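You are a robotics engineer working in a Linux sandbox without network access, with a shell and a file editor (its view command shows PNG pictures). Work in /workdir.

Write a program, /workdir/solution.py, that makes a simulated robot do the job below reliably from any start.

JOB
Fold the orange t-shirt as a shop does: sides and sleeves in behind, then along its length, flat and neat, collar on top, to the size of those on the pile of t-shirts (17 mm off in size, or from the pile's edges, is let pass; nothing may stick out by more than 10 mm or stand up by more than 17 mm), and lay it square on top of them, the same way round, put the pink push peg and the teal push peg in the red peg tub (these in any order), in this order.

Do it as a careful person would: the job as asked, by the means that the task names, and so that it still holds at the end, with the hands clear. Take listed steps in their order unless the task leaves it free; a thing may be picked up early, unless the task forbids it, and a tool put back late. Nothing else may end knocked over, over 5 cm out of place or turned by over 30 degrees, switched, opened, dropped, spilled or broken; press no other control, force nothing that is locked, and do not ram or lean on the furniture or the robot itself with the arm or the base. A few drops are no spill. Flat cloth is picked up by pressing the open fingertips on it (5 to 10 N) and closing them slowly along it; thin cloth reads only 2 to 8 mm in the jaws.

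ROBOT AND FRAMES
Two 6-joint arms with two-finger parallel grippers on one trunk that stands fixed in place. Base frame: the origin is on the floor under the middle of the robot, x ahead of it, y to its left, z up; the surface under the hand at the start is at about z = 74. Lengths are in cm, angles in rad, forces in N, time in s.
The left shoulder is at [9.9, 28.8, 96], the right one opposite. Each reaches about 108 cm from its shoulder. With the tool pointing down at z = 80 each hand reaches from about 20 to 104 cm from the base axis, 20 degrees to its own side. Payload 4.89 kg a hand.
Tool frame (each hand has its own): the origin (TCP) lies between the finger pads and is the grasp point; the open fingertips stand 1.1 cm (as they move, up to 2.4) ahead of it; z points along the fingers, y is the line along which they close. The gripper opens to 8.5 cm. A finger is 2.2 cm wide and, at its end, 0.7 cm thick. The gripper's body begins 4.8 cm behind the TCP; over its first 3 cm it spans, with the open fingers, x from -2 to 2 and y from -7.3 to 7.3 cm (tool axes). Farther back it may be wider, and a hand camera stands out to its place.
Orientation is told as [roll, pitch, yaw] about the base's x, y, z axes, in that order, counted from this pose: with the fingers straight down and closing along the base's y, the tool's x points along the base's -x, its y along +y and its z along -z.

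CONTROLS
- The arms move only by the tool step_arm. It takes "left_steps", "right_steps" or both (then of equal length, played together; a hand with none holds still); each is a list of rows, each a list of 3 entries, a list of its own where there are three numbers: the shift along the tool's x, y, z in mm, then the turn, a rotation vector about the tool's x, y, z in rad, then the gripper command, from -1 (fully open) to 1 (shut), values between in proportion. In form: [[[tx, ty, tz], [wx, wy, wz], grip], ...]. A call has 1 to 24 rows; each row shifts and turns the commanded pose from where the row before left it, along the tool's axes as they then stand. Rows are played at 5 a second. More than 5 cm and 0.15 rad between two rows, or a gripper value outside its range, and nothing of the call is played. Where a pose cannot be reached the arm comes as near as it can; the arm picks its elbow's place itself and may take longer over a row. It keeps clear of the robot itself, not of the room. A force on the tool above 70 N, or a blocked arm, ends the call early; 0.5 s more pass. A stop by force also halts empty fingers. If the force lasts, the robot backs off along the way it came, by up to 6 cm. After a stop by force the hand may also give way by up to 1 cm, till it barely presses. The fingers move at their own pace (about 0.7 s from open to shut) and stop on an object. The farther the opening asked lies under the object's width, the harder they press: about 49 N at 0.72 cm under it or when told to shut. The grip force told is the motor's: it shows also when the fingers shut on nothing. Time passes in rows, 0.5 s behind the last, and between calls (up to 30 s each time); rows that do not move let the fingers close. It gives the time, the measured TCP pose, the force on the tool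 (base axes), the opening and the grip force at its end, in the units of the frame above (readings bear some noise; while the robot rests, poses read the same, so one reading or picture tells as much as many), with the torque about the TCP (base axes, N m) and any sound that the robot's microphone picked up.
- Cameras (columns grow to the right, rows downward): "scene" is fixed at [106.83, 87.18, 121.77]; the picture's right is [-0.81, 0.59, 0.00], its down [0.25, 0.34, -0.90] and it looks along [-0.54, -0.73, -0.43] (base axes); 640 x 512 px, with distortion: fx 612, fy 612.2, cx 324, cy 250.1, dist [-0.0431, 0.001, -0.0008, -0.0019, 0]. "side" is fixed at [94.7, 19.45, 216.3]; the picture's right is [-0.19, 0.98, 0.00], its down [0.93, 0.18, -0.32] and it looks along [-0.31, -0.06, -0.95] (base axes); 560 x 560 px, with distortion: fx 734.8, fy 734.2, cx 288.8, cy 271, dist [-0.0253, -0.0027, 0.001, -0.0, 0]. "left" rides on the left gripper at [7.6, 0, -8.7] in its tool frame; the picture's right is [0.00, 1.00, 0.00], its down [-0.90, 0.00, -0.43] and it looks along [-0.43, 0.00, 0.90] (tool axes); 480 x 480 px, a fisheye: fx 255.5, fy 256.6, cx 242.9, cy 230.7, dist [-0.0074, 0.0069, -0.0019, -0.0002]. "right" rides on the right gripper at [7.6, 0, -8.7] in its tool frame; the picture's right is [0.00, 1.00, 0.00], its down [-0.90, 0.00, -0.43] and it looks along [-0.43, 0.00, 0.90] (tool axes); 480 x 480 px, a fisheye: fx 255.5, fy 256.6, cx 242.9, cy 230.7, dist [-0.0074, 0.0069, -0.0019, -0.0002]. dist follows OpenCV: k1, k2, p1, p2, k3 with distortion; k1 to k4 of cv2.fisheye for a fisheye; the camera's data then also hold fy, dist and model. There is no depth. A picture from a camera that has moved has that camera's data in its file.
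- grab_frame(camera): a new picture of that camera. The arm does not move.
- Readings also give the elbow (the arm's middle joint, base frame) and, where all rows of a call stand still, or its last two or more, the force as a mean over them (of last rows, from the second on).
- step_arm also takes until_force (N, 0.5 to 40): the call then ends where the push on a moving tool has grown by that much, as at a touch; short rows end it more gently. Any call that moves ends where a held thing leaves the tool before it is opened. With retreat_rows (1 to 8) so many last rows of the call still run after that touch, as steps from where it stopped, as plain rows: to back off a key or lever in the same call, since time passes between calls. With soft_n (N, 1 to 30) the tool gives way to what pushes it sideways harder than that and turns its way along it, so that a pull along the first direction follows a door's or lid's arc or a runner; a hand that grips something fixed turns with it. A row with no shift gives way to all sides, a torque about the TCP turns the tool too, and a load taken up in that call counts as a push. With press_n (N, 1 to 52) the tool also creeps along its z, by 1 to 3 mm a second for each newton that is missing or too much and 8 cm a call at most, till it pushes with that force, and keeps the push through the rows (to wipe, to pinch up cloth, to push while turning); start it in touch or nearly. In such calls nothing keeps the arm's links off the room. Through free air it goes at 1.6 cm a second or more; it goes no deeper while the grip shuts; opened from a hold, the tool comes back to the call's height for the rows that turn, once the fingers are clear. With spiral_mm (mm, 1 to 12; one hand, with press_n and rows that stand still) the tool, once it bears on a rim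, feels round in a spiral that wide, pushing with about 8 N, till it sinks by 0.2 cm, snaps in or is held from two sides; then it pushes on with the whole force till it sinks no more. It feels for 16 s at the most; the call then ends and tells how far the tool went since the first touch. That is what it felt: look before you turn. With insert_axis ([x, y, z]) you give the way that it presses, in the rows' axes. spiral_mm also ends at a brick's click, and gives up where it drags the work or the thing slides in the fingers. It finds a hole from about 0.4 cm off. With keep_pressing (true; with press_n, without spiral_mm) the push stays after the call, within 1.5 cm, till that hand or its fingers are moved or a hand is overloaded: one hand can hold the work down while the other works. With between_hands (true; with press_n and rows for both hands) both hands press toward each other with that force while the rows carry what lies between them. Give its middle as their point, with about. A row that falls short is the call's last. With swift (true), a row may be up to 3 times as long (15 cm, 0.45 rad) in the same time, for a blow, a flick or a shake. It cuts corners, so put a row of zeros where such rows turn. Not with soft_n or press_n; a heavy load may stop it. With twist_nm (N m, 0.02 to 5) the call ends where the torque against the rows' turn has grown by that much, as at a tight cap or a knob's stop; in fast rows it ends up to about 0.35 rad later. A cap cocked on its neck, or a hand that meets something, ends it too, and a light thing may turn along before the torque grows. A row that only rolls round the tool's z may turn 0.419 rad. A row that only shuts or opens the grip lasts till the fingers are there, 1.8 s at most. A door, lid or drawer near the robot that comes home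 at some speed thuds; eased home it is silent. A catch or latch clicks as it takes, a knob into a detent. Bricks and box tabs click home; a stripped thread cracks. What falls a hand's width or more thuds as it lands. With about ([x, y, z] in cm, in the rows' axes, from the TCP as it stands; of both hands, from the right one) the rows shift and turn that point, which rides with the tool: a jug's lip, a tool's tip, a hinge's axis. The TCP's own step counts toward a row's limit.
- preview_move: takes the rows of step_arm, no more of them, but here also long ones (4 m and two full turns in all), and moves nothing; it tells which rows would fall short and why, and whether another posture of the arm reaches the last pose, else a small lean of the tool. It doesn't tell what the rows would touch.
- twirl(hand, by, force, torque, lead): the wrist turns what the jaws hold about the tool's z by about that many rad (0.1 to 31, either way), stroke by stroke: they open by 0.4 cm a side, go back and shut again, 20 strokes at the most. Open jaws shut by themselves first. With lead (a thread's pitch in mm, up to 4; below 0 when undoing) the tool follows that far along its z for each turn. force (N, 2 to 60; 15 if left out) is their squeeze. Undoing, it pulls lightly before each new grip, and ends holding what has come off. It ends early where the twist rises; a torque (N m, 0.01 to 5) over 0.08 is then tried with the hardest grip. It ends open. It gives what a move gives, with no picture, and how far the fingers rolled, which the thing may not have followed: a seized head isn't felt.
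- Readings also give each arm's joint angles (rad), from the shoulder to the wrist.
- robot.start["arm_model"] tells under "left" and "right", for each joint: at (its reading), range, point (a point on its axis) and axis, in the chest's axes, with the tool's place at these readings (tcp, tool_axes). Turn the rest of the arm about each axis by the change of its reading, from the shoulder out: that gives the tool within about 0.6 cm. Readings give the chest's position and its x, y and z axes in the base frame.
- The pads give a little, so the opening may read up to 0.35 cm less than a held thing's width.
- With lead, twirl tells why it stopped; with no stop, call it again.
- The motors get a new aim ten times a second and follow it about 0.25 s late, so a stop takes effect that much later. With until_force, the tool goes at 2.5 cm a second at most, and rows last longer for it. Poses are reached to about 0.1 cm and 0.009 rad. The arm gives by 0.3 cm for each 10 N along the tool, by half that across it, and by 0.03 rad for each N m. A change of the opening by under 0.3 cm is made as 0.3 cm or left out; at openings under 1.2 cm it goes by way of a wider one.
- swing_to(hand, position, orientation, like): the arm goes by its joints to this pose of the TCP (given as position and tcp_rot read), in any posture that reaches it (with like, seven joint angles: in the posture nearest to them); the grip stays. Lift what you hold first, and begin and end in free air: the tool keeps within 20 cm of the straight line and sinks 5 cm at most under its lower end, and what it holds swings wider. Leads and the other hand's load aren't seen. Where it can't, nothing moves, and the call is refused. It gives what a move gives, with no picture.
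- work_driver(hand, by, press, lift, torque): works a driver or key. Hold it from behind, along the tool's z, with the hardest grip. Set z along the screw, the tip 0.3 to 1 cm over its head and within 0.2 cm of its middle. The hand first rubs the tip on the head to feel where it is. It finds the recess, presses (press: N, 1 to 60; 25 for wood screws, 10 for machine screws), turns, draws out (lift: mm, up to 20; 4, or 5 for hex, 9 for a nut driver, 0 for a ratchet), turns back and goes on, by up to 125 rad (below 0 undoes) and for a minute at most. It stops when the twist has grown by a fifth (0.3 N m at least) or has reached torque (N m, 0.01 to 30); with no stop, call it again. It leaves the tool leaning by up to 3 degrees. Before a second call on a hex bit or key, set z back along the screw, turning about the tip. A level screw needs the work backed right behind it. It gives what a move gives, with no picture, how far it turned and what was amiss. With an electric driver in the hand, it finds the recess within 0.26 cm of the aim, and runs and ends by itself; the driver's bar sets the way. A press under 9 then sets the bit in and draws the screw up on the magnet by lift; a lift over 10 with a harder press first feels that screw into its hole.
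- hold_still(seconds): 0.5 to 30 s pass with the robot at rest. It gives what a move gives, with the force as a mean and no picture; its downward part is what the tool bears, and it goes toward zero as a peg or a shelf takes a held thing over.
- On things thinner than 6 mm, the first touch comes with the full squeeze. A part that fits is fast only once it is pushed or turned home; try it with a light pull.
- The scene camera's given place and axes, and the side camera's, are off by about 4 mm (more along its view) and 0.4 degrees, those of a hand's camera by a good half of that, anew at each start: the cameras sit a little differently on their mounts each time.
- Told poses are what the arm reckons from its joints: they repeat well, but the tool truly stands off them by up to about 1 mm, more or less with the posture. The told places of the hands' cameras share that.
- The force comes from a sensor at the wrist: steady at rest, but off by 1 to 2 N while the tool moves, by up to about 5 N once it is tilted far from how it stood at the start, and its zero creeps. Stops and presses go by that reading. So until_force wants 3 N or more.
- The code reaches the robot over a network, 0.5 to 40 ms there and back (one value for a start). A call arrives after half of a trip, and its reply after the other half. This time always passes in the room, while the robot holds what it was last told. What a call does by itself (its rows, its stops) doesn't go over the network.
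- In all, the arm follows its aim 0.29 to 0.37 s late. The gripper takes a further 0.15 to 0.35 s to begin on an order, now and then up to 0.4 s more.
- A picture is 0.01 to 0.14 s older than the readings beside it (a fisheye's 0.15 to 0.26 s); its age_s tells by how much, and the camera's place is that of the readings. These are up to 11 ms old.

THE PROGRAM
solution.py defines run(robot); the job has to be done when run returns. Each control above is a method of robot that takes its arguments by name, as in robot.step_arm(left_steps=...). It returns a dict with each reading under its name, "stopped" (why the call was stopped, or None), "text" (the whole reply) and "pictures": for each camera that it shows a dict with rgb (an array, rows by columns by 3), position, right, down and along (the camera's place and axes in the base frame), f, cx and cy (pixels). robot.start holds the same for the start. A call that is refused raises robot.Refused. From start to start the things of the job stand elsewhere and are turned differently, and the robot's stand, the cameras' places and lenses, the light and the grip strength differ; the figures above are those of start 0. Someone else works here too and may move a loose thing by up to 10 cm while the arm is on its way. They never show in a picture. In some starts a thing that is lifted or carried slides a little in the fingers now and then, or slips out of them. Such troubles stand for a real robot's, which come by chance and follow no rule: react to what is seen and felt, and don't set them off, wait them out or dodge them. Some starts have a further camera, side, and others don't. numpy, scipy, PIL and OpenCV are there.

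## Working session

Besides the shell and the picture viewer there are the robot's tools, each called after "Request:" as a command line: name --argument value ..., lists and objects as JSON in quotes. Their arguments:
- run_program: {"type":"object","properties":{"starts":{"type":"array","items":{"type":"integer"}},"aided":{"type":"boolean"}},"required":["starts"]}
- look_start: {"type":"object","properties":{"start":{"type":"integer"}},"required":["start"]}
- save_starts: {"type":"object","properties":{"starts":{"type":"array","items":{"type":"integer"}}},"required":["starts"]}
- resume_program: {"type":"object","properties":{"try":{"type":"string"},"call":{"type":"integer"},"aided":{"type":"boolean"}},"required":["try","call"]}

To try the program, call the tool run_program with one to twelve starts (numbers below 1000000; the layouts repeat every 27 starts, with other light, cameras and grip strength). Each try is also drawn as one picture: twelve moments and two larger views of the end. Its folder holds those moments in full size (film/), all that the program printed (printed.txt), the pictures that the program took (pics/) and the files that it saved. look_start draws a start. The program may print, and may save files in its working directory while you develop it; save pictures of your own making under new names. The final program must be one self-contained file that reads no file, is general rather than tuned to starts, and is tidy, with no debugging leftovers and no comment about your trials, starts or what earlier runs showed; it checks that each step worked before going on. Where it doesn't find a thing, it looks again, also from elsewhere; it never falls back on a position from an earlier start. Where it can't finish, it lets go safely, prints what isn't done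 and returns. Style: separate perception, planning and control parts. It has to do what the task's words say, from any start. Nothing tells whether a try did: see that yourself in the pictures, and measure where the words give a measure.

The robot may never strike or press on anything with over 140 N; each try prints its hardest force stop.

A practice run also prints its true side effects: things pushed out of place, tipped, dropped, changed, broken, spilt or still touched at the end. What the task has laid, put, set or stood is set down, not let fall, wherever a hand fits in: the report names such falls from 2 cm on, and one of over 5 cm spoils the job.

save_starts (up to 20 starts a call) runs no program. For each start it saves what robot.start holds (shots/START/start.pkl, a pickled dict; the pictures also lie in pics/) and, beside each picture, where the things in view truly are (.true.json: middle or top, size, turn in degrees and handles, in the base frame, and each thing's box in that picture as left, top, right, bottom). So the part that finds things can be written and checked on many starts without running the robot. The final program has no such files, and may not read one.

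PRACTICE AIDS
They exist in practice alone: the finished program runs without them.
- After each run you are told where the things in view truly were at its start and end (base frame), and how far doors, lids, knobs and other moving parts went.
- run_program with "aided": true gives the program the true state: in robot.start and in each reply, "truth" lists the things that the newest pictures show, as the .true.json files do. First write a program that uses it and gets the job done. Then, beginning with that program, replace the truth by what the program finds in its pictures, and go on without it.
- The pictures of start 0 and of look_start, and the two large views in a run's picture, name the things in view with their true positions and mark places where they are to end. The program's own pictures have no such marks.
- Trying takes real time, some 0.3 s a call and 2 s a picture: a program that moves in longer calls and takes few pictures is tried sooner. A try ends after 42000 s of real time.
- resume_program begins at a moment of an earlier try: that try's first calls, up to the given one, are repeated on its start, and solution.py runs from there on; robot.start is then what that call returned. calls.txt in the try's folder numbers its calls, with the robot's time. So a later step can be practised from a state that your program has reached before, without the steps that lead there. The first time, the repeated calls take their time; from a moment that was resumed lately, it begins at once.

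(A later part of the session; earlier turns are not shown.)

View /workdir/view/m_side0.jpg

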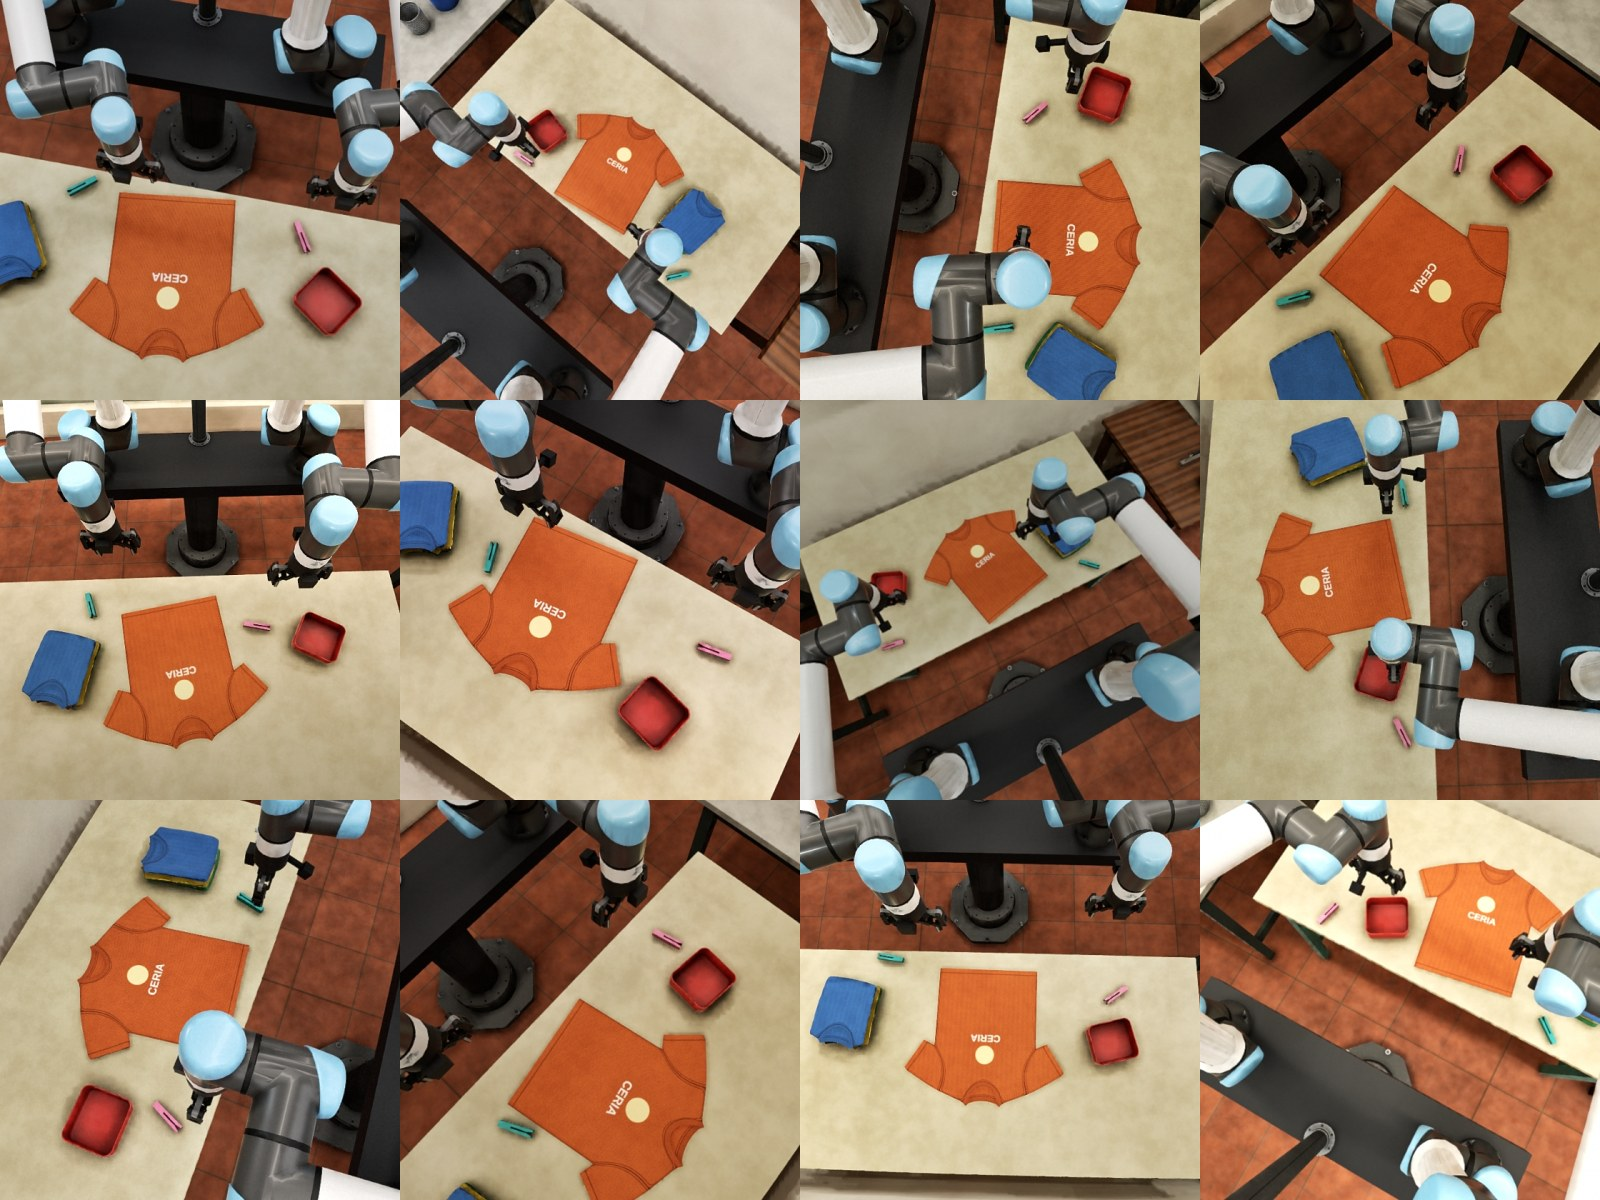

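View /workdir/view/m_scene1.jpg

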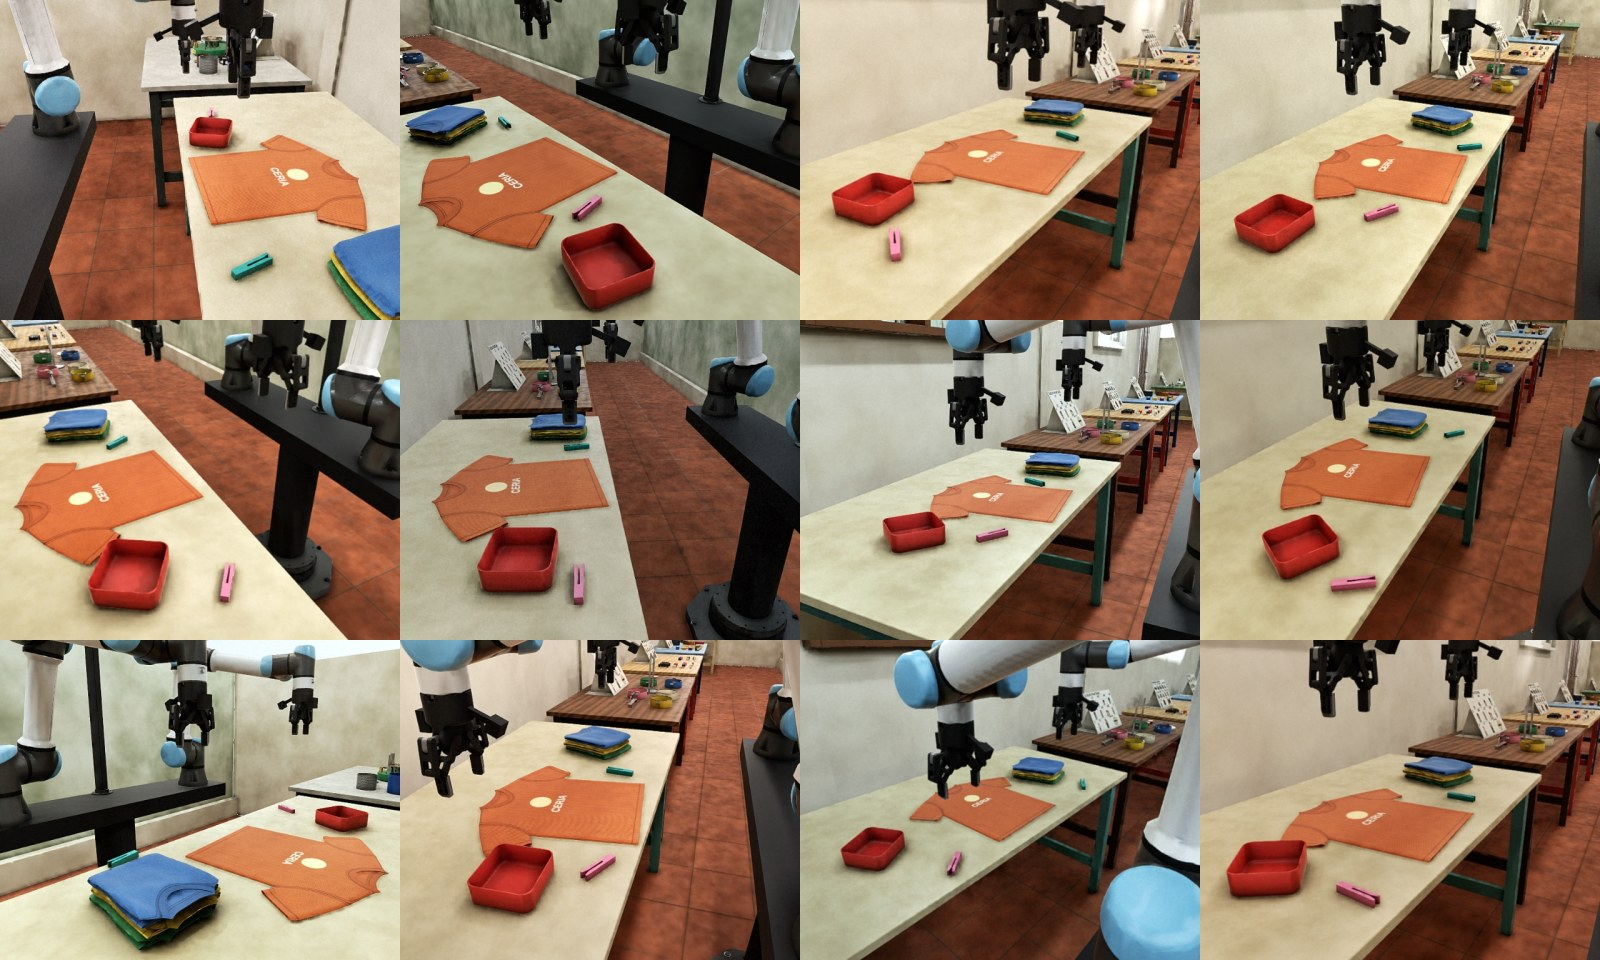

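```bash
cd /workdir; mkdir -p dev; cat > dev/geo.py <<'EOF'
import numpy as np, cv2, pickle, json
def project(cam, P):
    P=np.asarray(P,float); d=P-np.asarray(cam['position'])
    x=d@np.asarray(cam['right']); y=d@np.asarray(cam['down']); z=d@np.asarray(cam['along'])
    k=np.asarray(cam.get('dist',[0]*5),float)
    if cam.get('model')=='fisheye':
        r=np.hypot(x,y)+1e-9; th=np.arctan2(r,z); t2=th*th
        td=th*(1+t2*(k[0]+t2*(k[1]+t2*(k[2]+t2*k[3]))))
        u=x/r*td; v=y/r*td; ok=th<1.15
    else:
        zz=np.maximum(z,1e-3); a=x/zz; b=y/zz; r2=a*a+b*b
        g=1+r2*(k[0]+r2*(k[1]+r2*k[4]))
        u=a*g+2*k[2]*a*b+k[3]*(r2+2*a*a); v=b*g+k[2]*(r2+2*b*b)+2*k[3]*a*b; ok=(z>1)&(r2<1)
    return cam['f']*u+cam['cx'], cam.get('fy',cam['f'])*v+cam['cy'], ok
def topview(cam, c, yaw, half, z, res=0.1):
    hx,hy=(half,half) if np.isscalar(half) else half
    a=np.arange(hx,-hx,-res); b=np.arange(hy,-hy,-res)
    A,B=np.meshgrid(a,b,indexing='ij')
    P=np.stack([c[0]+A*np.cos(yaw)-B*np.sin(yaw), c[1]+A*np.sin(yaw)+B*np.cos(yaw), np.full_like(A,z)],-1)
    u,v,ok=project(cam,P); u[~ok]=-9
    return cv2.remap(np.ascontiguousarray(cam['rgb']),u.astype('f4'),v.astype('f4'),cv2.INTER_CUBIC)
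def load(png):
    cam=json.load(open(png[:-4]+'.json')); cam['rgb']=cv2.imread(png)[...,::-1].copy(); return cam
def grid(im,res=0.1,step=5):
    im=im.copy(); h,w=im.shape[:2]; s=step/res
    for i in np.arange(-20,21):
        y=int(round(h/2+i*s)); x=int(round(w/2+i*s))
        if 0<=y<h: im[y,::3]=(0,0,0) if i else (255,0,255)
        if 0<=x<w: im[::3,x]=(0,0,0) if i else (255,0,255)
    return im
EOF
python3 -c "
import sys; sys.path.insert(0,'dev')
from geo import *
cam=load('shots/3/pics/000_side.png')
a=grid(topview(cam,(55.6+22*np.cos(.1203),2.25+22*np.sin(.1203)),.1203,28,74.3,0.07),0.07)
cam=load('shots/4/pics/000_side.png')
b=grid(topview(cam,(83.0,-45.6),np.radians(-15),(14,14),80,0.035),0.035)
cv2.imwrite('view/a.jpg',np.hstack([a[:800],b[:800]])[...,::-1])
"; cat shots/4/pics/000_side.true.json
```

```text
{"time_s": 0.0, "things": [{"name": "orange t-shirt", "centre": [84.6, -8.6, 74.2], "corners": [[100.2, -31.5, 74.3], [91.5, 18.2, 74.3], [58.9, 3.8, 74.2], [64.7, -29.0, 74.2]], "top_z": 75.0, "own_corners": [[58.9, 3.8, 74.2], [64.7, -29.0, 74.2], [100.2, -31.5, 74.3], [91.5, 18.2, 74.3]], "lies_open": 1.0, "neck": [104.6, -5.1, 74.2], "box": [144, 274, 375, 489]}, {"name": "pink push peg", "centre": [70.5, 17.0, 74.8], "size": [9.0, 2.0, 1.7], "yaw": 79.0, "tilt": 0, "foot_top_z": [74.0, 75.7], "box": [340, 309, 379, 323]}, {"name": "red peg tub", "top": [75.7, 36.3, 74.4], "size": [12.8, 11.8], "yaw": -118.0}, {"name": "teal push peg", "centre": [61.2, -39.6, 74.8], "size": [9.0, 2.0, 1.7], "yaw": 18.0, "tilt": 0, "foot_top_z": [74.0, 75.7], "box": [119, 269, 135, 306]}, {"name": "red peg tub", "centre": [75.7, 36.3, 76.5], "size": [14.0, 13.0, 5.0], "yaw": -118.0, "tilt": 0, "foot_top_z": [74.0, 79.0], "box": [408, 296, 484, 370]}, {"name": "folded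 blue t-shirt", "centre": [83.0, -45.6, 79.2], "size": [18.9, 22.9, 2.1], "yaw": -105.0, "tilt": 0, "foot_top_z": [78.2, 80.2], "box": [30, 322, 135, 433]}, {"name": "folded yellow t-shirt", "centre": [83.6, -45.7, 77.1], "size": [18.9, 22.9, 2.1], "yaw": -103.0, "tilt": 0, "foot_top_z": [75.8, 78.3], "box": [51, 337, 139, 434]}, {"name": "folded green t-shirt", "centre": [82.9, -46.0, 75.0], "size": [18.9, 22.9, 2.1], "yaw": -106.0, "tilt": 0, "foot_top_z": [73.8, 76.2], "box": [123, 336, 141, 396]}]}
```

View /workdir/view/a.jpg

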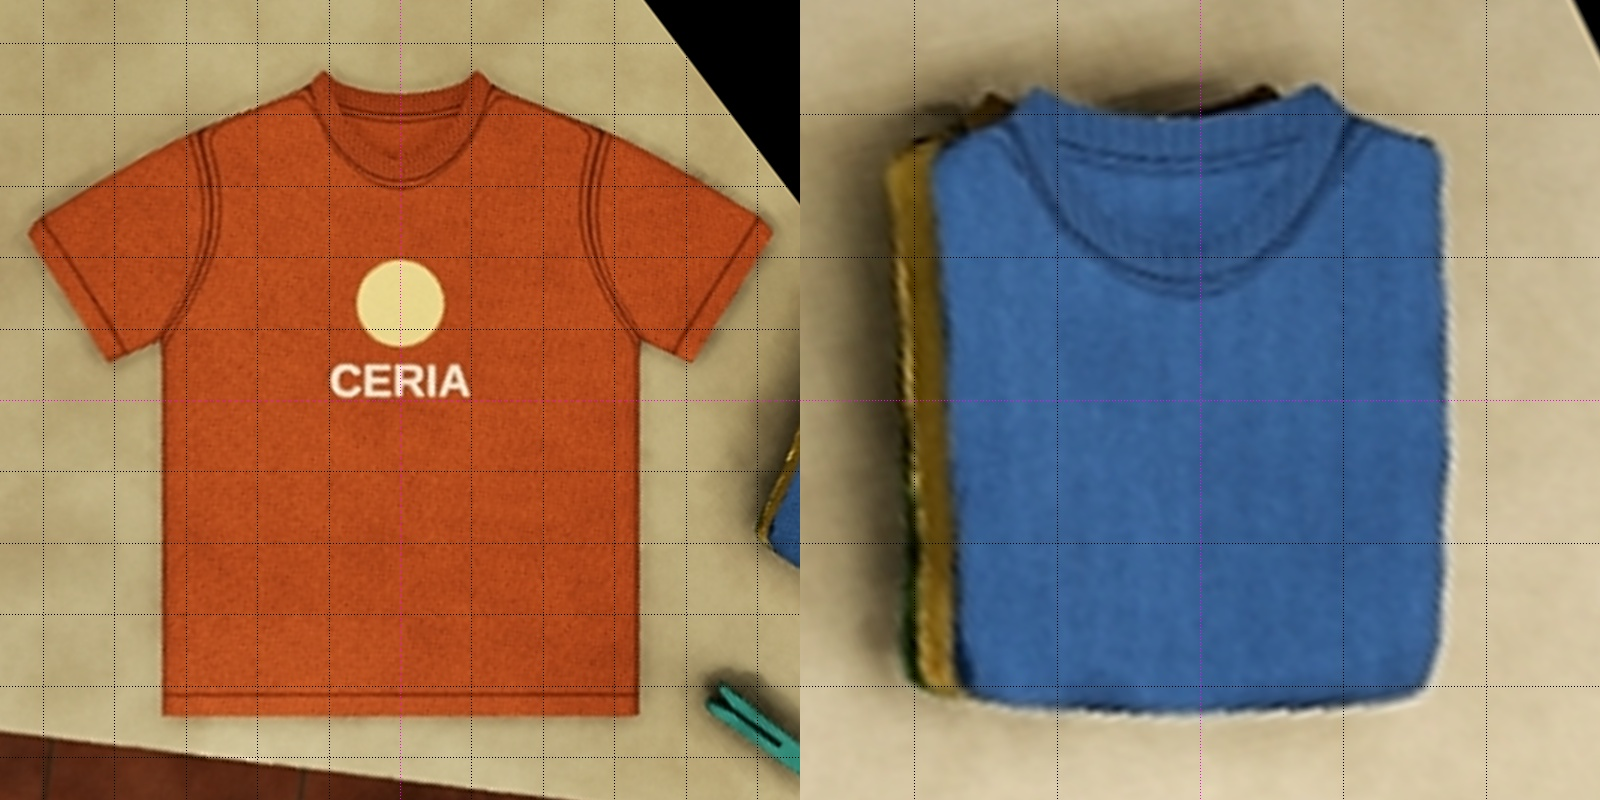

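```bash
cd /workdir; cat > dev/lib0.py <<'EOF'
import numpy as np, cv2, json, time
from scipy.spatial.transform import Rotation as Rot
R0=np.diag([-1.,1,-1]); UP=np.array([0,0,1.])
def rpy(r): return Rot.from_euler('xyz',r).as_matrix()@R0
def down(yaw): return rpy([0,0,yaw])
def turn(axis,a): return Rot.from_rotvec(np.asarray(axis,float)/np.linalg.norm(axis)*a).as_matrix()
def gcmd(w): return float(np.clip(1-2*w/8.5,-1,1))
class Bot:
    def __init__(s,robot):
        s.r=robot; s.last=robot.start
        s.w={h:(8.5 if robot.start[h+'_grip_width']>8 else 0. if robot.start[h+'_grip_width']<1.3 else robot.start[h+'_grip_width']) for h in('left','right')}
    def pose(s,h): return np.array(s.last[h+'_position'],float), rpy(s.last[h+'_tcp_rot'])
    def say(s,tag):
        l=s.last
        print(tag,'t=%.1f'%l['clock'],l['stopped'] or '',*['| %s %s %s F%s w%.2f g%.0f'%(h[0],l[h+'_position'],l[h+'_tcp_rot'],l[h+'_force'],l[h+'_grip_width'],l[h+'_finger_force']) for h in('left','right')],flush=True)
    def play(s,paths,tag='',**kw):
        n=len(next(iter(paths.values())))
        rows={}
        for h,path in paths.items():
            p,R=s.pose(h); out=[]
            for q,Q,w in path:
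                out.append([(R.T@(q-p)*10).tolist(),Rot.from_matrix(R.T@Q).as_rotvec().tolist(),gcmd(w)]); p,R=q,Q
            rows[h]=out; s.w[h]=path[-1][2]
        for i in range(0,n,24):
            s.last=s.r.step_arm(**{h+'_steps':r[i:i+24] for h,r in rows.items()},**kw)
            if s.last['stopped']: break
        s.say(tag); return s.last
    def go(s,goals,step=4.0,ang=0.14,tag='',**kw):
        """goals: hand -> list of (p,R,w) waypoints"""
        goals={h:(g if isinstance(g,list) else [g]) for h,g in goals.items()}
        cur={h:(*s.pose(h),s.w[h]) for h in goals}; paths={h:[] for h in goals}
        for k in range(len(next(iter(goals.values())))):
            nxt={h:tuple(c if g is None else g for c,g in zip(cur[h],goals[h][k])) for h in goals}
            rv={h:Rot.from_matrix(cur[h][1].T@nxt[h][1]).as_rotvec() for h in goals}
            n=max(1,*[int(np.ceil(max(np.linalg.norm(nxt[h][0]-cur[h][0])/step,np.linalg.norm(rv[h])/ang))) for h in goals])
            for h in goals:
                for i in range(1,n+1):
                    t=i/n; paths[h].append((cur[h][0]+t*(np.asarray(nxt[h][0])-cur[h][0]),cur[h][1]@Rot.from_rotvec(rv[h]*t).as_matrix(),cur[h][2]+t*(nxt[h][2]-cur[h][2])))
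            cur=nxt
        return s.play(paths,tag,**kw)
    def raw(s,tag='',**kw):
        s.last=s.r.step_arm(**kw); s.say(tag); return s.last
    def pic(s,*cams):
        out=[]
        for c in cams:
            r=s.r.grab_frame(camera=c); out.append(r['pictures'][c]); s.truth=r.get('truth')
        return out
def thing(truth,name):
    if isinstance(truth,dict): truth=truth['things']
    for t in truth:
        if t['name']==name and 'centre' in t: return t
def shirt_frame(t):
    c=np.array(t['own_corners']); o=(c[0]+c[1])/2; v=c[0]-c[1]; v[2]=0; v/=np.linalg.norm(v); u=np.cross(v,UP); o[2]=74.
    return o,u,v
EOF
cat > dev/e1.py <<'EOF'
def run(robot):
    b=Bot(robot); t0=time.time()
    o,u,v=shirt_frame(thing(robot.start['truth'],'orange t-shirt')); yaw=np.arctan2(u[1],u[0])
    P=lambda a,c,z:o+a*u+c*v+z*UP
    R=down(yaw)
    b.go({'left':[(P(40.5,9.2,20),R,3.5),(P(40.5,9.2,4),R,3.5)],'right':[(P(2,9.2,20),R,3.5),(P(2,9.2,4),R,3.5)]},tag='above')
    print(b.last['text'],list(b.last['pictures']),time.time()-t0)
    Z=[[0,0,0],[0,0,0]]
    b.raw('press',left_steps=[Z+[gcmd(3.5)]]*10,right_steps=[Z+[gcmd(3.5)]]*10,press_n=7)
    print(b.last['text'])
    b.pic('left','right','scene')
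    rows=[Z+[gcmd(w)] for w in np.linspace(3.5,0,10)]+[Z+[1]]*3
    b.raw('pinch',left_steps=rows,right_steps=rows,press_n=7); b.w={'left':0,'right':0}
    print(b.last['text'],time.time()-t0)
    b.pic('left','right','scene','side')
    b.go({'left':(P(40.5,9.2,8),R,0),'right':(P(2,9.2,8),R,0)},step=1.5,tag='lift')
    b.pic('left','right','scene','side')
    b.go({'left':(P(40.5,2,21),R,0),'right':(P(2,2,21),R,0)},step=1.5,tag='lift')
    b.pic('left','right','scene','side')
    print(b.truth)
    b.go({'left':(P(40.5,11,3.5),R,0),'right':(P(2,11,3.5),R,0)},step=1.5,tag='lay')
    b.pic('left','right','scene','side')
    b.go({'left':(None,None,4),'right':(None,None,4)},tag='open')
    b.go({'left':(P(40.5,11,25),R,4),'right':(P(2,11,25),R,4)},tag='up')
    b.pic('left','right','scene','side')
    print(b.truth,time.time()-t0)
EOF
cat dev/lib0.py dev/e1.py > solution.py
```

```text
(no output)
```

Request:
run_program --starts '[0]' --aided true

```text
start 0: the program ran to its end; ended at 25 s after 31 calls; force stops 0; side effects: none; picture: runs/003_start0/film.png
truly, at the start (base frame, cm): orange t-shirt middle [72.7, 5.3, 74.2], its own corners (two of the hem, then the upper outer ends) [[47.7, 19.0, 74.2], [51.7, -14.0, 74.2], [87.1, -18.4, 74.3], [81.1, 31.7, 74.3]], the middle of its top edge [92.8, 7.7, 74.2], 100% lying open; pink push peg middle [55.0, 38.9, 74.8], turned 28.0 degrees; red peg tub top [71.6, 47.3, 74.4], turned -126.0 degrees; teal push peg middle [51.9, -24.8, 74.8], turned -50.0 degrees; red peg tub middle [71.6, 47.3, 76.5], turned -126.0 degrees
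truly, at the end (base frame, cm): orange t-shirt middle [72.5, 8.2, 74.6], its own corners (two of the hem, then the upper outer ends) [[49.0, 11.8, 74.2], [51.1, -7.0, 74.2], [86.4, -11.5, 74.2], [82.2, 11.9, 74.1]], the middle of its top edge [91.6, 14.6, 74.2], 71% lying open; pink push peg middle [55.0, 38.9, 74.8], turned 28.0 degrees; red peg tub top [71.6, 47.3, 74.4], turned -126.0 degrees; teal push peg middle [51.9, -24.8, 74.8], turned -50.0 degrees; red peg tub middle [71.6, 47.3, 76.5], turned -126.0 degrees
ints allow a turn about the tool's z of: [2.443, -3.491]
chest position: [-0.03, 0.0, 96.01]
chest axes: [[1.0, 0.0, 0.0003], [0.0, 1.0, 0.0], [-0.0003, 0.0, 1.0]] 276.0192594528198
lift t=15.4  | l [88.72, 16.44, 81.62] [0.003, 0.004, 0.126] F[-0.7, -0.1, -0.5] w0.31 g49 | r [50.52, 11.83, 81.66] [0.0, 0.007, 0.117] F[0.2, 0.5, -0.8] w0.37 g29
lift t=18.3  | l [89.56, 9.65, 94.48] [0.0, -0.003, 0.117] F[-0.6, 0.2, -0.2] w0.31 g49 | r [51.31, 4.76, 94.97] [-0.004, -0.004, 0.117] F[0.2, 0.5, -0.7] w0.37 g29
[{'name': 'orange t-shirt', 'centre': [72.9, 4.0, 82.6], 'corners': [[86.4, -11.5, 74.2], [94.0, 9.7, 89.8], [49.3, 5.3, 88.2], [51.1, -7.3, 74.2]], 'top_z': 93.8, 'own_corners': [[49.2, 5.1, 87.1], [51.1, -7.3, 74.2], [86.4, -11.5, 74.2], [83.7, 10.0, 77.7]], 'lies_open': 0.45, 'neck': [92.6, 8.5, 84.4]}, {'name': 'pink push peg', 'centre': [55.0, 38.9, 74.8], 'size': [9.0, 2.0, 1.7], 'yaw': 28.0, 'tilt': 0, 'foot_top_z': [74.0, 75.7]}, {'name': 'red peg tub', 'top': [71.6, 47.3, 74.4], 'size': [12.8, 11.8], 'yaw': -126.0}, {'name': 'teal push peg', 'centre': [51.9, -24.8, 74.8], 'size': [9.0, 2.0, 1.7], 'yaw': -50.0, 'tilt': 0, 'foot_top_z': [74.0, 75.7]}]
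lay t=21.9  | l [88.49, 18.32, 77.56] [-0.003, -0.002, 0.119] F[-0.8, -0.6, 1.1] w0.31 g49 | r [50.41, 13.66, 77.53] [0.005, -0.001, 0.117] F[0.5, -0.3, 1.1] w0.37 g29
open t=23.5  | l [88.48, 18.31, 77.56] [-0.003, -0.002, 0.119] F[-0.8, -0.7, 0.5] w4.01 g0 | r [50.38, 13.63, 77.43] [0.005, -0.001, 0.117] F[0.1, 0.0, 0.3] w3.94 g0
up t=25.4  | l [88.63, 18.23, 98.93] [0.002, 0.001, 0.128] F[0.1, -0.2, -0.3] w4.01 g0 | r [50.44, 13.69, 99.02] [0.001, 0.0, 0.126] F[-0.5, 0.0, -0.4] w3.94 g0
[{'name': 'orange t-shirt', 'centre': [72.5, 8.2, 74.6], 'corners': [[86.4, -11.5, 74.2], [91.4, 18.4, 74.5], [48.4, 15.3, 74.2], [51.1, -7.0, 74.2]], 'top_z': 76.8, 'own_corners': [[49.0, 11.8, 74.2], [51.1, -7.0, 74.2], [86.4, -11.5, 74.2], [82.2, 11.9, 74.1]], 'lies_open': 0.71, 'neck': [91.6, 14.6, 74.2]}, {'name': 'pink push peg', 'centre': [55.0, 38.9, 74.8], 'size': [9.0, 2.0, 1.7], 'yaw': 28.0, 'tilt': 0, 'foot_top_z': [74.0, 75.7]}, {'name': 'red peg tub', 'top': [71.6, 47.3, 74.4], 'size': [12.8, 11.8], 'yaw': -126.0}, {'name': 'teal push peg', 'centre': [51.9, -24.8, 74.8], 'size': [9.0, 2.0, 1.7], 'yaw': -50.0, 'tilt': 0, 'foot_top_z': [74.0, 75.7]}, {'name': 'red peg tub', 'centre': [71.6, 47.3, 76.5], 'size': [14.0, 13.0, 5.0], 'yaw': -126.0, 'tilt': 0, 'foot_top_z': [74.0, 79.0]}] 504.51200771331787
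```

```bash
cd /workdir; ls runs/003_start0 runs/003_start0/pics | tr '\n' ' '; cat runs/003_start0/calls.txt | cut -c1-150; head -c 5000 runs/003_start0/printed.txt
```

```text
runs/003_start0: calls.txt film film.png pics printed.txt solution.py  runs/003_start0/pics: 000_left.json 000_left.png 000_right.json 000_right.png 000_scene.json 000_scene.png 000_side.json 000_side.png 004_left.json 004_left.png 005_right.json 005_right.png 006_scene.json 006_scene.png 009_left.json 009_left.png 010_right.json 010_right.png 011_scene.json 011_scene.png 012_side.json 012_side.png 014_left.json 014_left.png 015_right.json 015_right.png 016_scene.json 016_scene.png 017_side.json 017_side.png 019_left.json 019_left.png 020_right.json 020_right.png 021_scene.json 021_scene.png 022_side.json 022_side.png 024_left.json 024_left.png 025_right.json 025_right.png 026_scene.json 026_scene.png 027_side.json 027_side.png 030_left.json 030_left.png 031_right.json 031_right.png 032_scene.json 032_scene.png 033_side.json 033_side.png 1 4.0 s step_arm
2 6.7 s step_arm
3 6.7 s grab_frame
4 6.7 s grab_frame
5 6.7 s grab_frame
6 13.8 s step_arm
7 13.8 s grab_frame
8 13.8 s grab_frame
9 13.8 s grab_frame
10 13.9 s grab_frame
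11 15.4 s step_arm
12 15.4 s grab_frame
13 15.4 s grab_frame
14 15.4 s grab_frame
15 15.4 s grab_frame
16 18.3 s step_arm
17 18.3 s grab_frame
18 18.4 s grab_frame
19 18.4 s grab_frame
20 18.4 s grab_frame
21 21.9 s step_arm
22 21.9 s grab_frame
23 21.9 s grab_frame
24 21.9 s grab_frame
25 21.9 s grab_frame
26 23.5 s step_arm
27 25.4 s step_arm
28 25.4 s grab_frame
29 25.4 s grab_frame
30 25.4 s grab_frame
31 25.4 s grab_frame
above t=4.0  | l [88.84, 16.54, 78.11] [-0.003, 0.004, 0.119] F[0.2, 0.2, 0.0] w3.54 g0 | r [50.58, 11.84, 77.96] [0.0, -0.003, 0.126] F[-0.2, 0.6, 0.1] w3.54 g0
clock: 4.0
left_position: [88.84, 16.54, 78.11]
left_tcp_rot: [-0.003, 0.004, 0.119]
left_force: [0.2, 0.2, 0.0]
left_ft_torque: [-0.01, 0.01, 0.01]
left_grip_width: 3.54
left_finger_force: 0.1
left_joint angles: [0.141, 1.124, 0.0, 0.759, 1.881, 1.567, 0.262]
left_elbow: [43.81, 35.9, 114.4]
right_position: [50.58, 11.84, 77.96]
right_tcp_rot: [0.0, -0.003, 0.126]
right_force: [-0.2, 0.6, 0.1]
right_ft_torque: [-0.09, -0.03, 0.0]
right_grip_width: 3.54
right_finger_force: 0.0
right_joint angles: [0.688, 0.738, 0.0, 1.534, 2.276, 1.573, 0.56]
right_elbow: [27.71, -23.32, 127.49]
left joints allow a turn about the tool's z of: [3.316, -2.793]
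right joints allow a turn about the tool's z of: [2.443, -3.491]
chest position: [0.01, 0.0, 96.01]
chest axes: [[1.0, 0.0, -0.0002], [0.0, 1.0, 0.0], [0.0002, 0.0, 1.0]] [] 12.820054054260254
press t=6.7  | l [88.8, 16.53, 76.54] [-0.003, 0.0, 0.119] F[0.3, -1.7, 7.6] w3.54 g0 | r [50.58, 11.85, 76.54] [0.0, -0.003, 0.126] F[-1.5, -1.2, 6.8] w3.57 g1
clock: 6.7
left_position: [88.8, 16.53, 76.54]
left_tcp_rot: [-0.003, 0.0, 0.119]
left_force: [0.3, -1.7, 7.6]
left_mean force: [-0.33, -0.51, 3.91]
left_ft_torque: [0.14, 0.0, 0.04]
left_grip_width: 3.54
left_finger_force: 0.2
left_joint angles: [0.141, 1.14, 0.0, 0.771, 1.911, 1.567, 0.262]
left_elbow: [44.09, 35.79, 113.79]
right_position: [50.58, 11.85, 76.54]
right_tcp_rot: [0.0, -0.003, 0.126]
right_force: [-1.5, -1.2, 6.8]
right_mean force: [-0.99, -0.46, 3.72]
right_ft_torque: [-0.06, 0.01, 0.02]
right_grip_width: 3.57
right_finger_force: 0.8
right_joint angles: [0.688, 0.761, 0.0, 1.538, 2.302, 1.573, 0.56]
right_elbow: [28.2, -22.89, 126.8]
left joints allow a turn about the tool's z of: [3.316, -2.793]
right joints allow a turn about the tool's z of: [2.443, -3.491]
chest position: [-0.03, -0.01, 96.01]
chest axes: [[1.0, 0.0, 0.0003], [0.0, 1.0, 0.0001], [-0.0003, -0.0001, 1.0]]
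pinch t=13.8  | l [88.86, 16.54, 76.65] [-0.002, -0.005, 0.117] F[-0.7, -0.2, 7.8] w0.31 g49 | r [50.62, 11.87, 76.69] [0.0, -0.003, 0.128] F[0.1, 0.9, 7.1] w0.37 g30
clock: 13.8
left_position: [88.86, 16.54, 76.65]
left_tcp_rot: [-0.002, -0.005, 0.117]
left_force: [-0.7, -0.2, 7.8]
left_mean force: [-0.27, -0.66, 7.21]
left_ft_torque: [0.03, 0.06, -0.02]
left_grip_width: 0.31
left_finger_force: 48.6
left_joint angles: [0.143, 1.138, 0.0, 0.773, 1.916, 1.571, 0.26]
left_elbow: [44.09, 35.81, 113.91]
right_position: [50.62, 11.87, 76.69]
right_tcp_rot: [0.0, -0.003, 0.128]
right_force: [0.1, 0.9, 7.1]
right_mean force: [-0.25, 0.12, 7.26]
right_ft_torque: [-0.06, -0.02, -0.01]
right_grip_width: 0.37
right_finger_force: 29.6
right_joint angles: [0.686, 0.759, 0.0, 1.536, 2.299, 1.573, 0.56]
right_elbow: [28.2, -22.89, 126.8]
left joints allow a turn about the tool's z of: [3.316, -2.793]
right joints allow a turn about the tool's z of: [2.443, -3.491]
chest position: [-0.03, 0.0, 96.01]
chest axes: [[1.0, 0.0, 0.0003], [0.0, 1.0, 0.0], [-0.0003, 0.0, 1.0]] 276.0192594528198
lift t=15.4  | l [88.72, 16.44, 81.62] [0.003, 0.004, 0.126] F[-0.7, -0.1, -0.5] w0.31 g49 | r [50.52, 11.83, 81.66] [0.0, 0.007, 0.117] F[0.2, 0.5, -0.8] w0.37 g29
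lift t=18.3  | l [89.56, 9.65, 94.48] [0.0, -0.003, 0.117] F[-0.6, 0.2, -0.2] w0.31 g49 | r [51.31, 4.76, 94.97] [-0.004, -0.004, 0.117] F[0.2, 0.5, -0.7] w0.37 g29
[{'name': 'orange t-shirt', 'centre': [72.9, 4.0, 82.6], 'corners': [[86.4, -11.5, 74.2], [94.0, 9.7, 89.8], [49.3, 5.3, 88.2], [51.1, -7.3, 74.2]], 'top_z': 93.8, 'own_corners': [[49.2, 5.1, 87.1], [51.1, -7.3, 74.2], [86.4, -11.5, 74.2], [83.7, 10.0, 77.7]], 'lies_open': 0.45, 'neck': [92.6, 8.5, 84.4]}, {'name': 'pink push peg', 'centre': [55.0, 38.9, 74.8], 'size': [9.0, 2.0, 1.7], 'yaw': 28.0, 'tilt': 0, 'foot_top_z': [74.0, 75.7]}, {'name': 'red peg tub', 'top': [71.6, 47.3, 74.4], 'size': [12.8, 11.8], 'yaw': -126.0}, {'name': 'teal push peg', 'centre': [51.9, -24.8, 74.8], 'size': [9.0, 2.0, 1.7], 'yaw': -50.0, 'tilt': 0, 'foot_top_z': [74.0, 75.7]}]
lay t=21.9  | l [88.49, 18.32, 77.56] [-0.003, -0.002, 0.119] F[-0.8, -0.6, 1.1] w0.31 g49 | r [50.41, 13.66, 77.53] [0.005, -0.001, 0.117] F[0.5, -0.3, 1.1] w0.37 g29
open t=23.5  | l [88.48, 18.31, 77.56] [-0.003, -0.002, 0.119] F[-0.8, -0.7, 0.5] w4.01 g0 | r [50.38, 13.63, 77.43] [0.005, -0.001, 0.117] F[0.1, 0.0, 0.3] w3.94 g0
up t=25.4  | l [88.63, 18.23, 98.93] [0.002, 0.001, 0.128] F[0.1, -0.2, -0.3] w4.01 g0 | r [50.44, 13.69, 99.02] [0.001, 0.0, 0.126] F[-0.5, 0.0, -0.4] w3.94 g0
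[{'name': 'orange t-shirt', 'centre': [72.5, 8.2, 74.6], 'corners': [[86.4, -11.5, 74.2], [91.4, 18.4, 74.5], [48.4, 15.3, 74.2], [51.1, -7.0, 74.2]], 'top_z': 76.8, 'own_corners': [[49.0, 11.8, 74.2], [51.1, -7.0, 74.2], [86.4, -11.5, 74.2], [82.2, 11.9, 74.1]], 'lies_open': 0.71, 'neck': [91.6, 14.6, 74.2]}, {'name': 'pink push peg', 'centre': [
```

View /workdir/runs/003_start0/film.png

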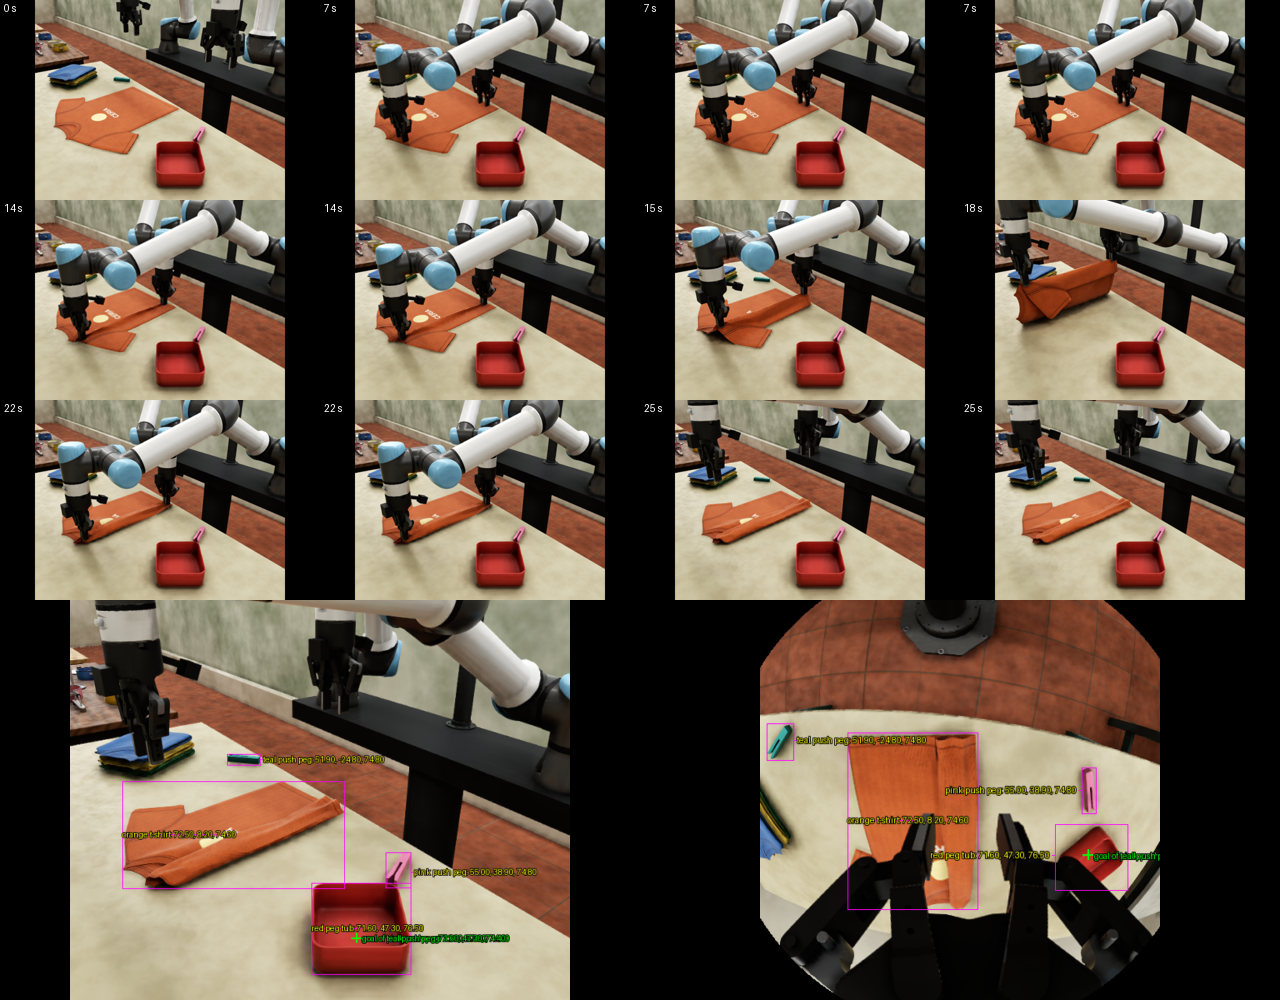

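```bash
cd /workdir; which gcc cc g++ clang tcc rustc go as ld; python3 -c "import numba" ; cat > dev/mont.py <<'EOF'
import sys,cv2,numpy as np,glob
# usage: mont.py run cols size name[:x0,y0,x1,y1] ...
run=glob.glob('/workdir/runs/'+sys.argv[1]+'*')[0]; cols=int(sys.argv[2]); S=int(sys.argv[3]); ims=[]
for a in sys.argv[4:]:
    n,*c=a.split(':'); f=sorted(glob.glob(f'{run}/{n}*' if '/' in n else f'{run}/pics/{n}*.png'))[0]; im=cv2.imread(f)
    if c: x0,y0,x1,y1=map(int,c[0].split(',')); im=im[y0:y1,x0:x1]
    k=S/max(im.shape[:2]); im=cv2.resize(im,None,fx=k,fy=k,interpolation=cv2.INTER_CUBIC if k>1 else cv2.INTER_AREA)
    cv2.putText(im,f.split('/')[-1][:-4],(3,14),0,.5,(0,255,255),1); ims.append(im)
H=max(i.shape[0] for i in ims); W=max(i.shape[1] for i in ims)
ims=[cv2.copyMakeBorder(i,0,H-i.shape[0],0,W-i.shape[1],0) for i in ims]
while len(ims)%cols: ims.append(ims[0]*0)
cv2.imwrite('/workdir/view/a.jpg',np.vstack([np.hstack(ims[i:i+cols]) for i in range(0,len(ims),cols)]),[1,90])
EOF
python3 dev/mont.py 003 3 500 009:100,100,400,400 010:100,100,400,400 011:20,150,420,450 014:100,100,400,400 015:100,100,400,400 016:20,150,420,450 021:20,100,420,400 026:20,150,420,450 032:20,150,420,450
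```

```text
which: no gcc in (/usr/local/sbin:/usr/local/bin:/usr/sbin:/usr/bin:/sbin:/bin)
which: no cc in (/usr/local/sbin:/usr/local/bin:/usr/sbin:/usr/bin:/sbin:/bin)
which: no g++ in (/usr/local/sbin:/usr/local/bin:/usr/sbin:/usr/bin:/sbin:/bin)
which: no clang in (/usr/local/sbin:/usr/local/bin:/usr/sbin:/usr/bin:/sbin:/bin)
which: no tcc in (/usr/local/sbin:/usr/local/bin:/usr/sbin:/usr/bin:/sbin:/bin)
which: no rustc in (/usr/local/sbin:/usr/local/bin:/usr/sbin:/usr/bin:/sbin:/bin)
which: no go in (/usr/local/sbin:/usr/local/bin:/usr/sbin:/usr/bin:/sbin:/bin)
which: no as in (/usr/local/sbin:/usr/local/bin:/usr/sbin:/usr/bin:/sbin:/bin)
which: no ld in (/usr/local/sbin:/usr/local/bin:/usr/sbin:/usr/bin:/sbin:/bin)
Traceback (most recent call last):
  File "<string>", line 1, in <module>
    import numba
ModuleNotFoundError: No module named 'numba'
```

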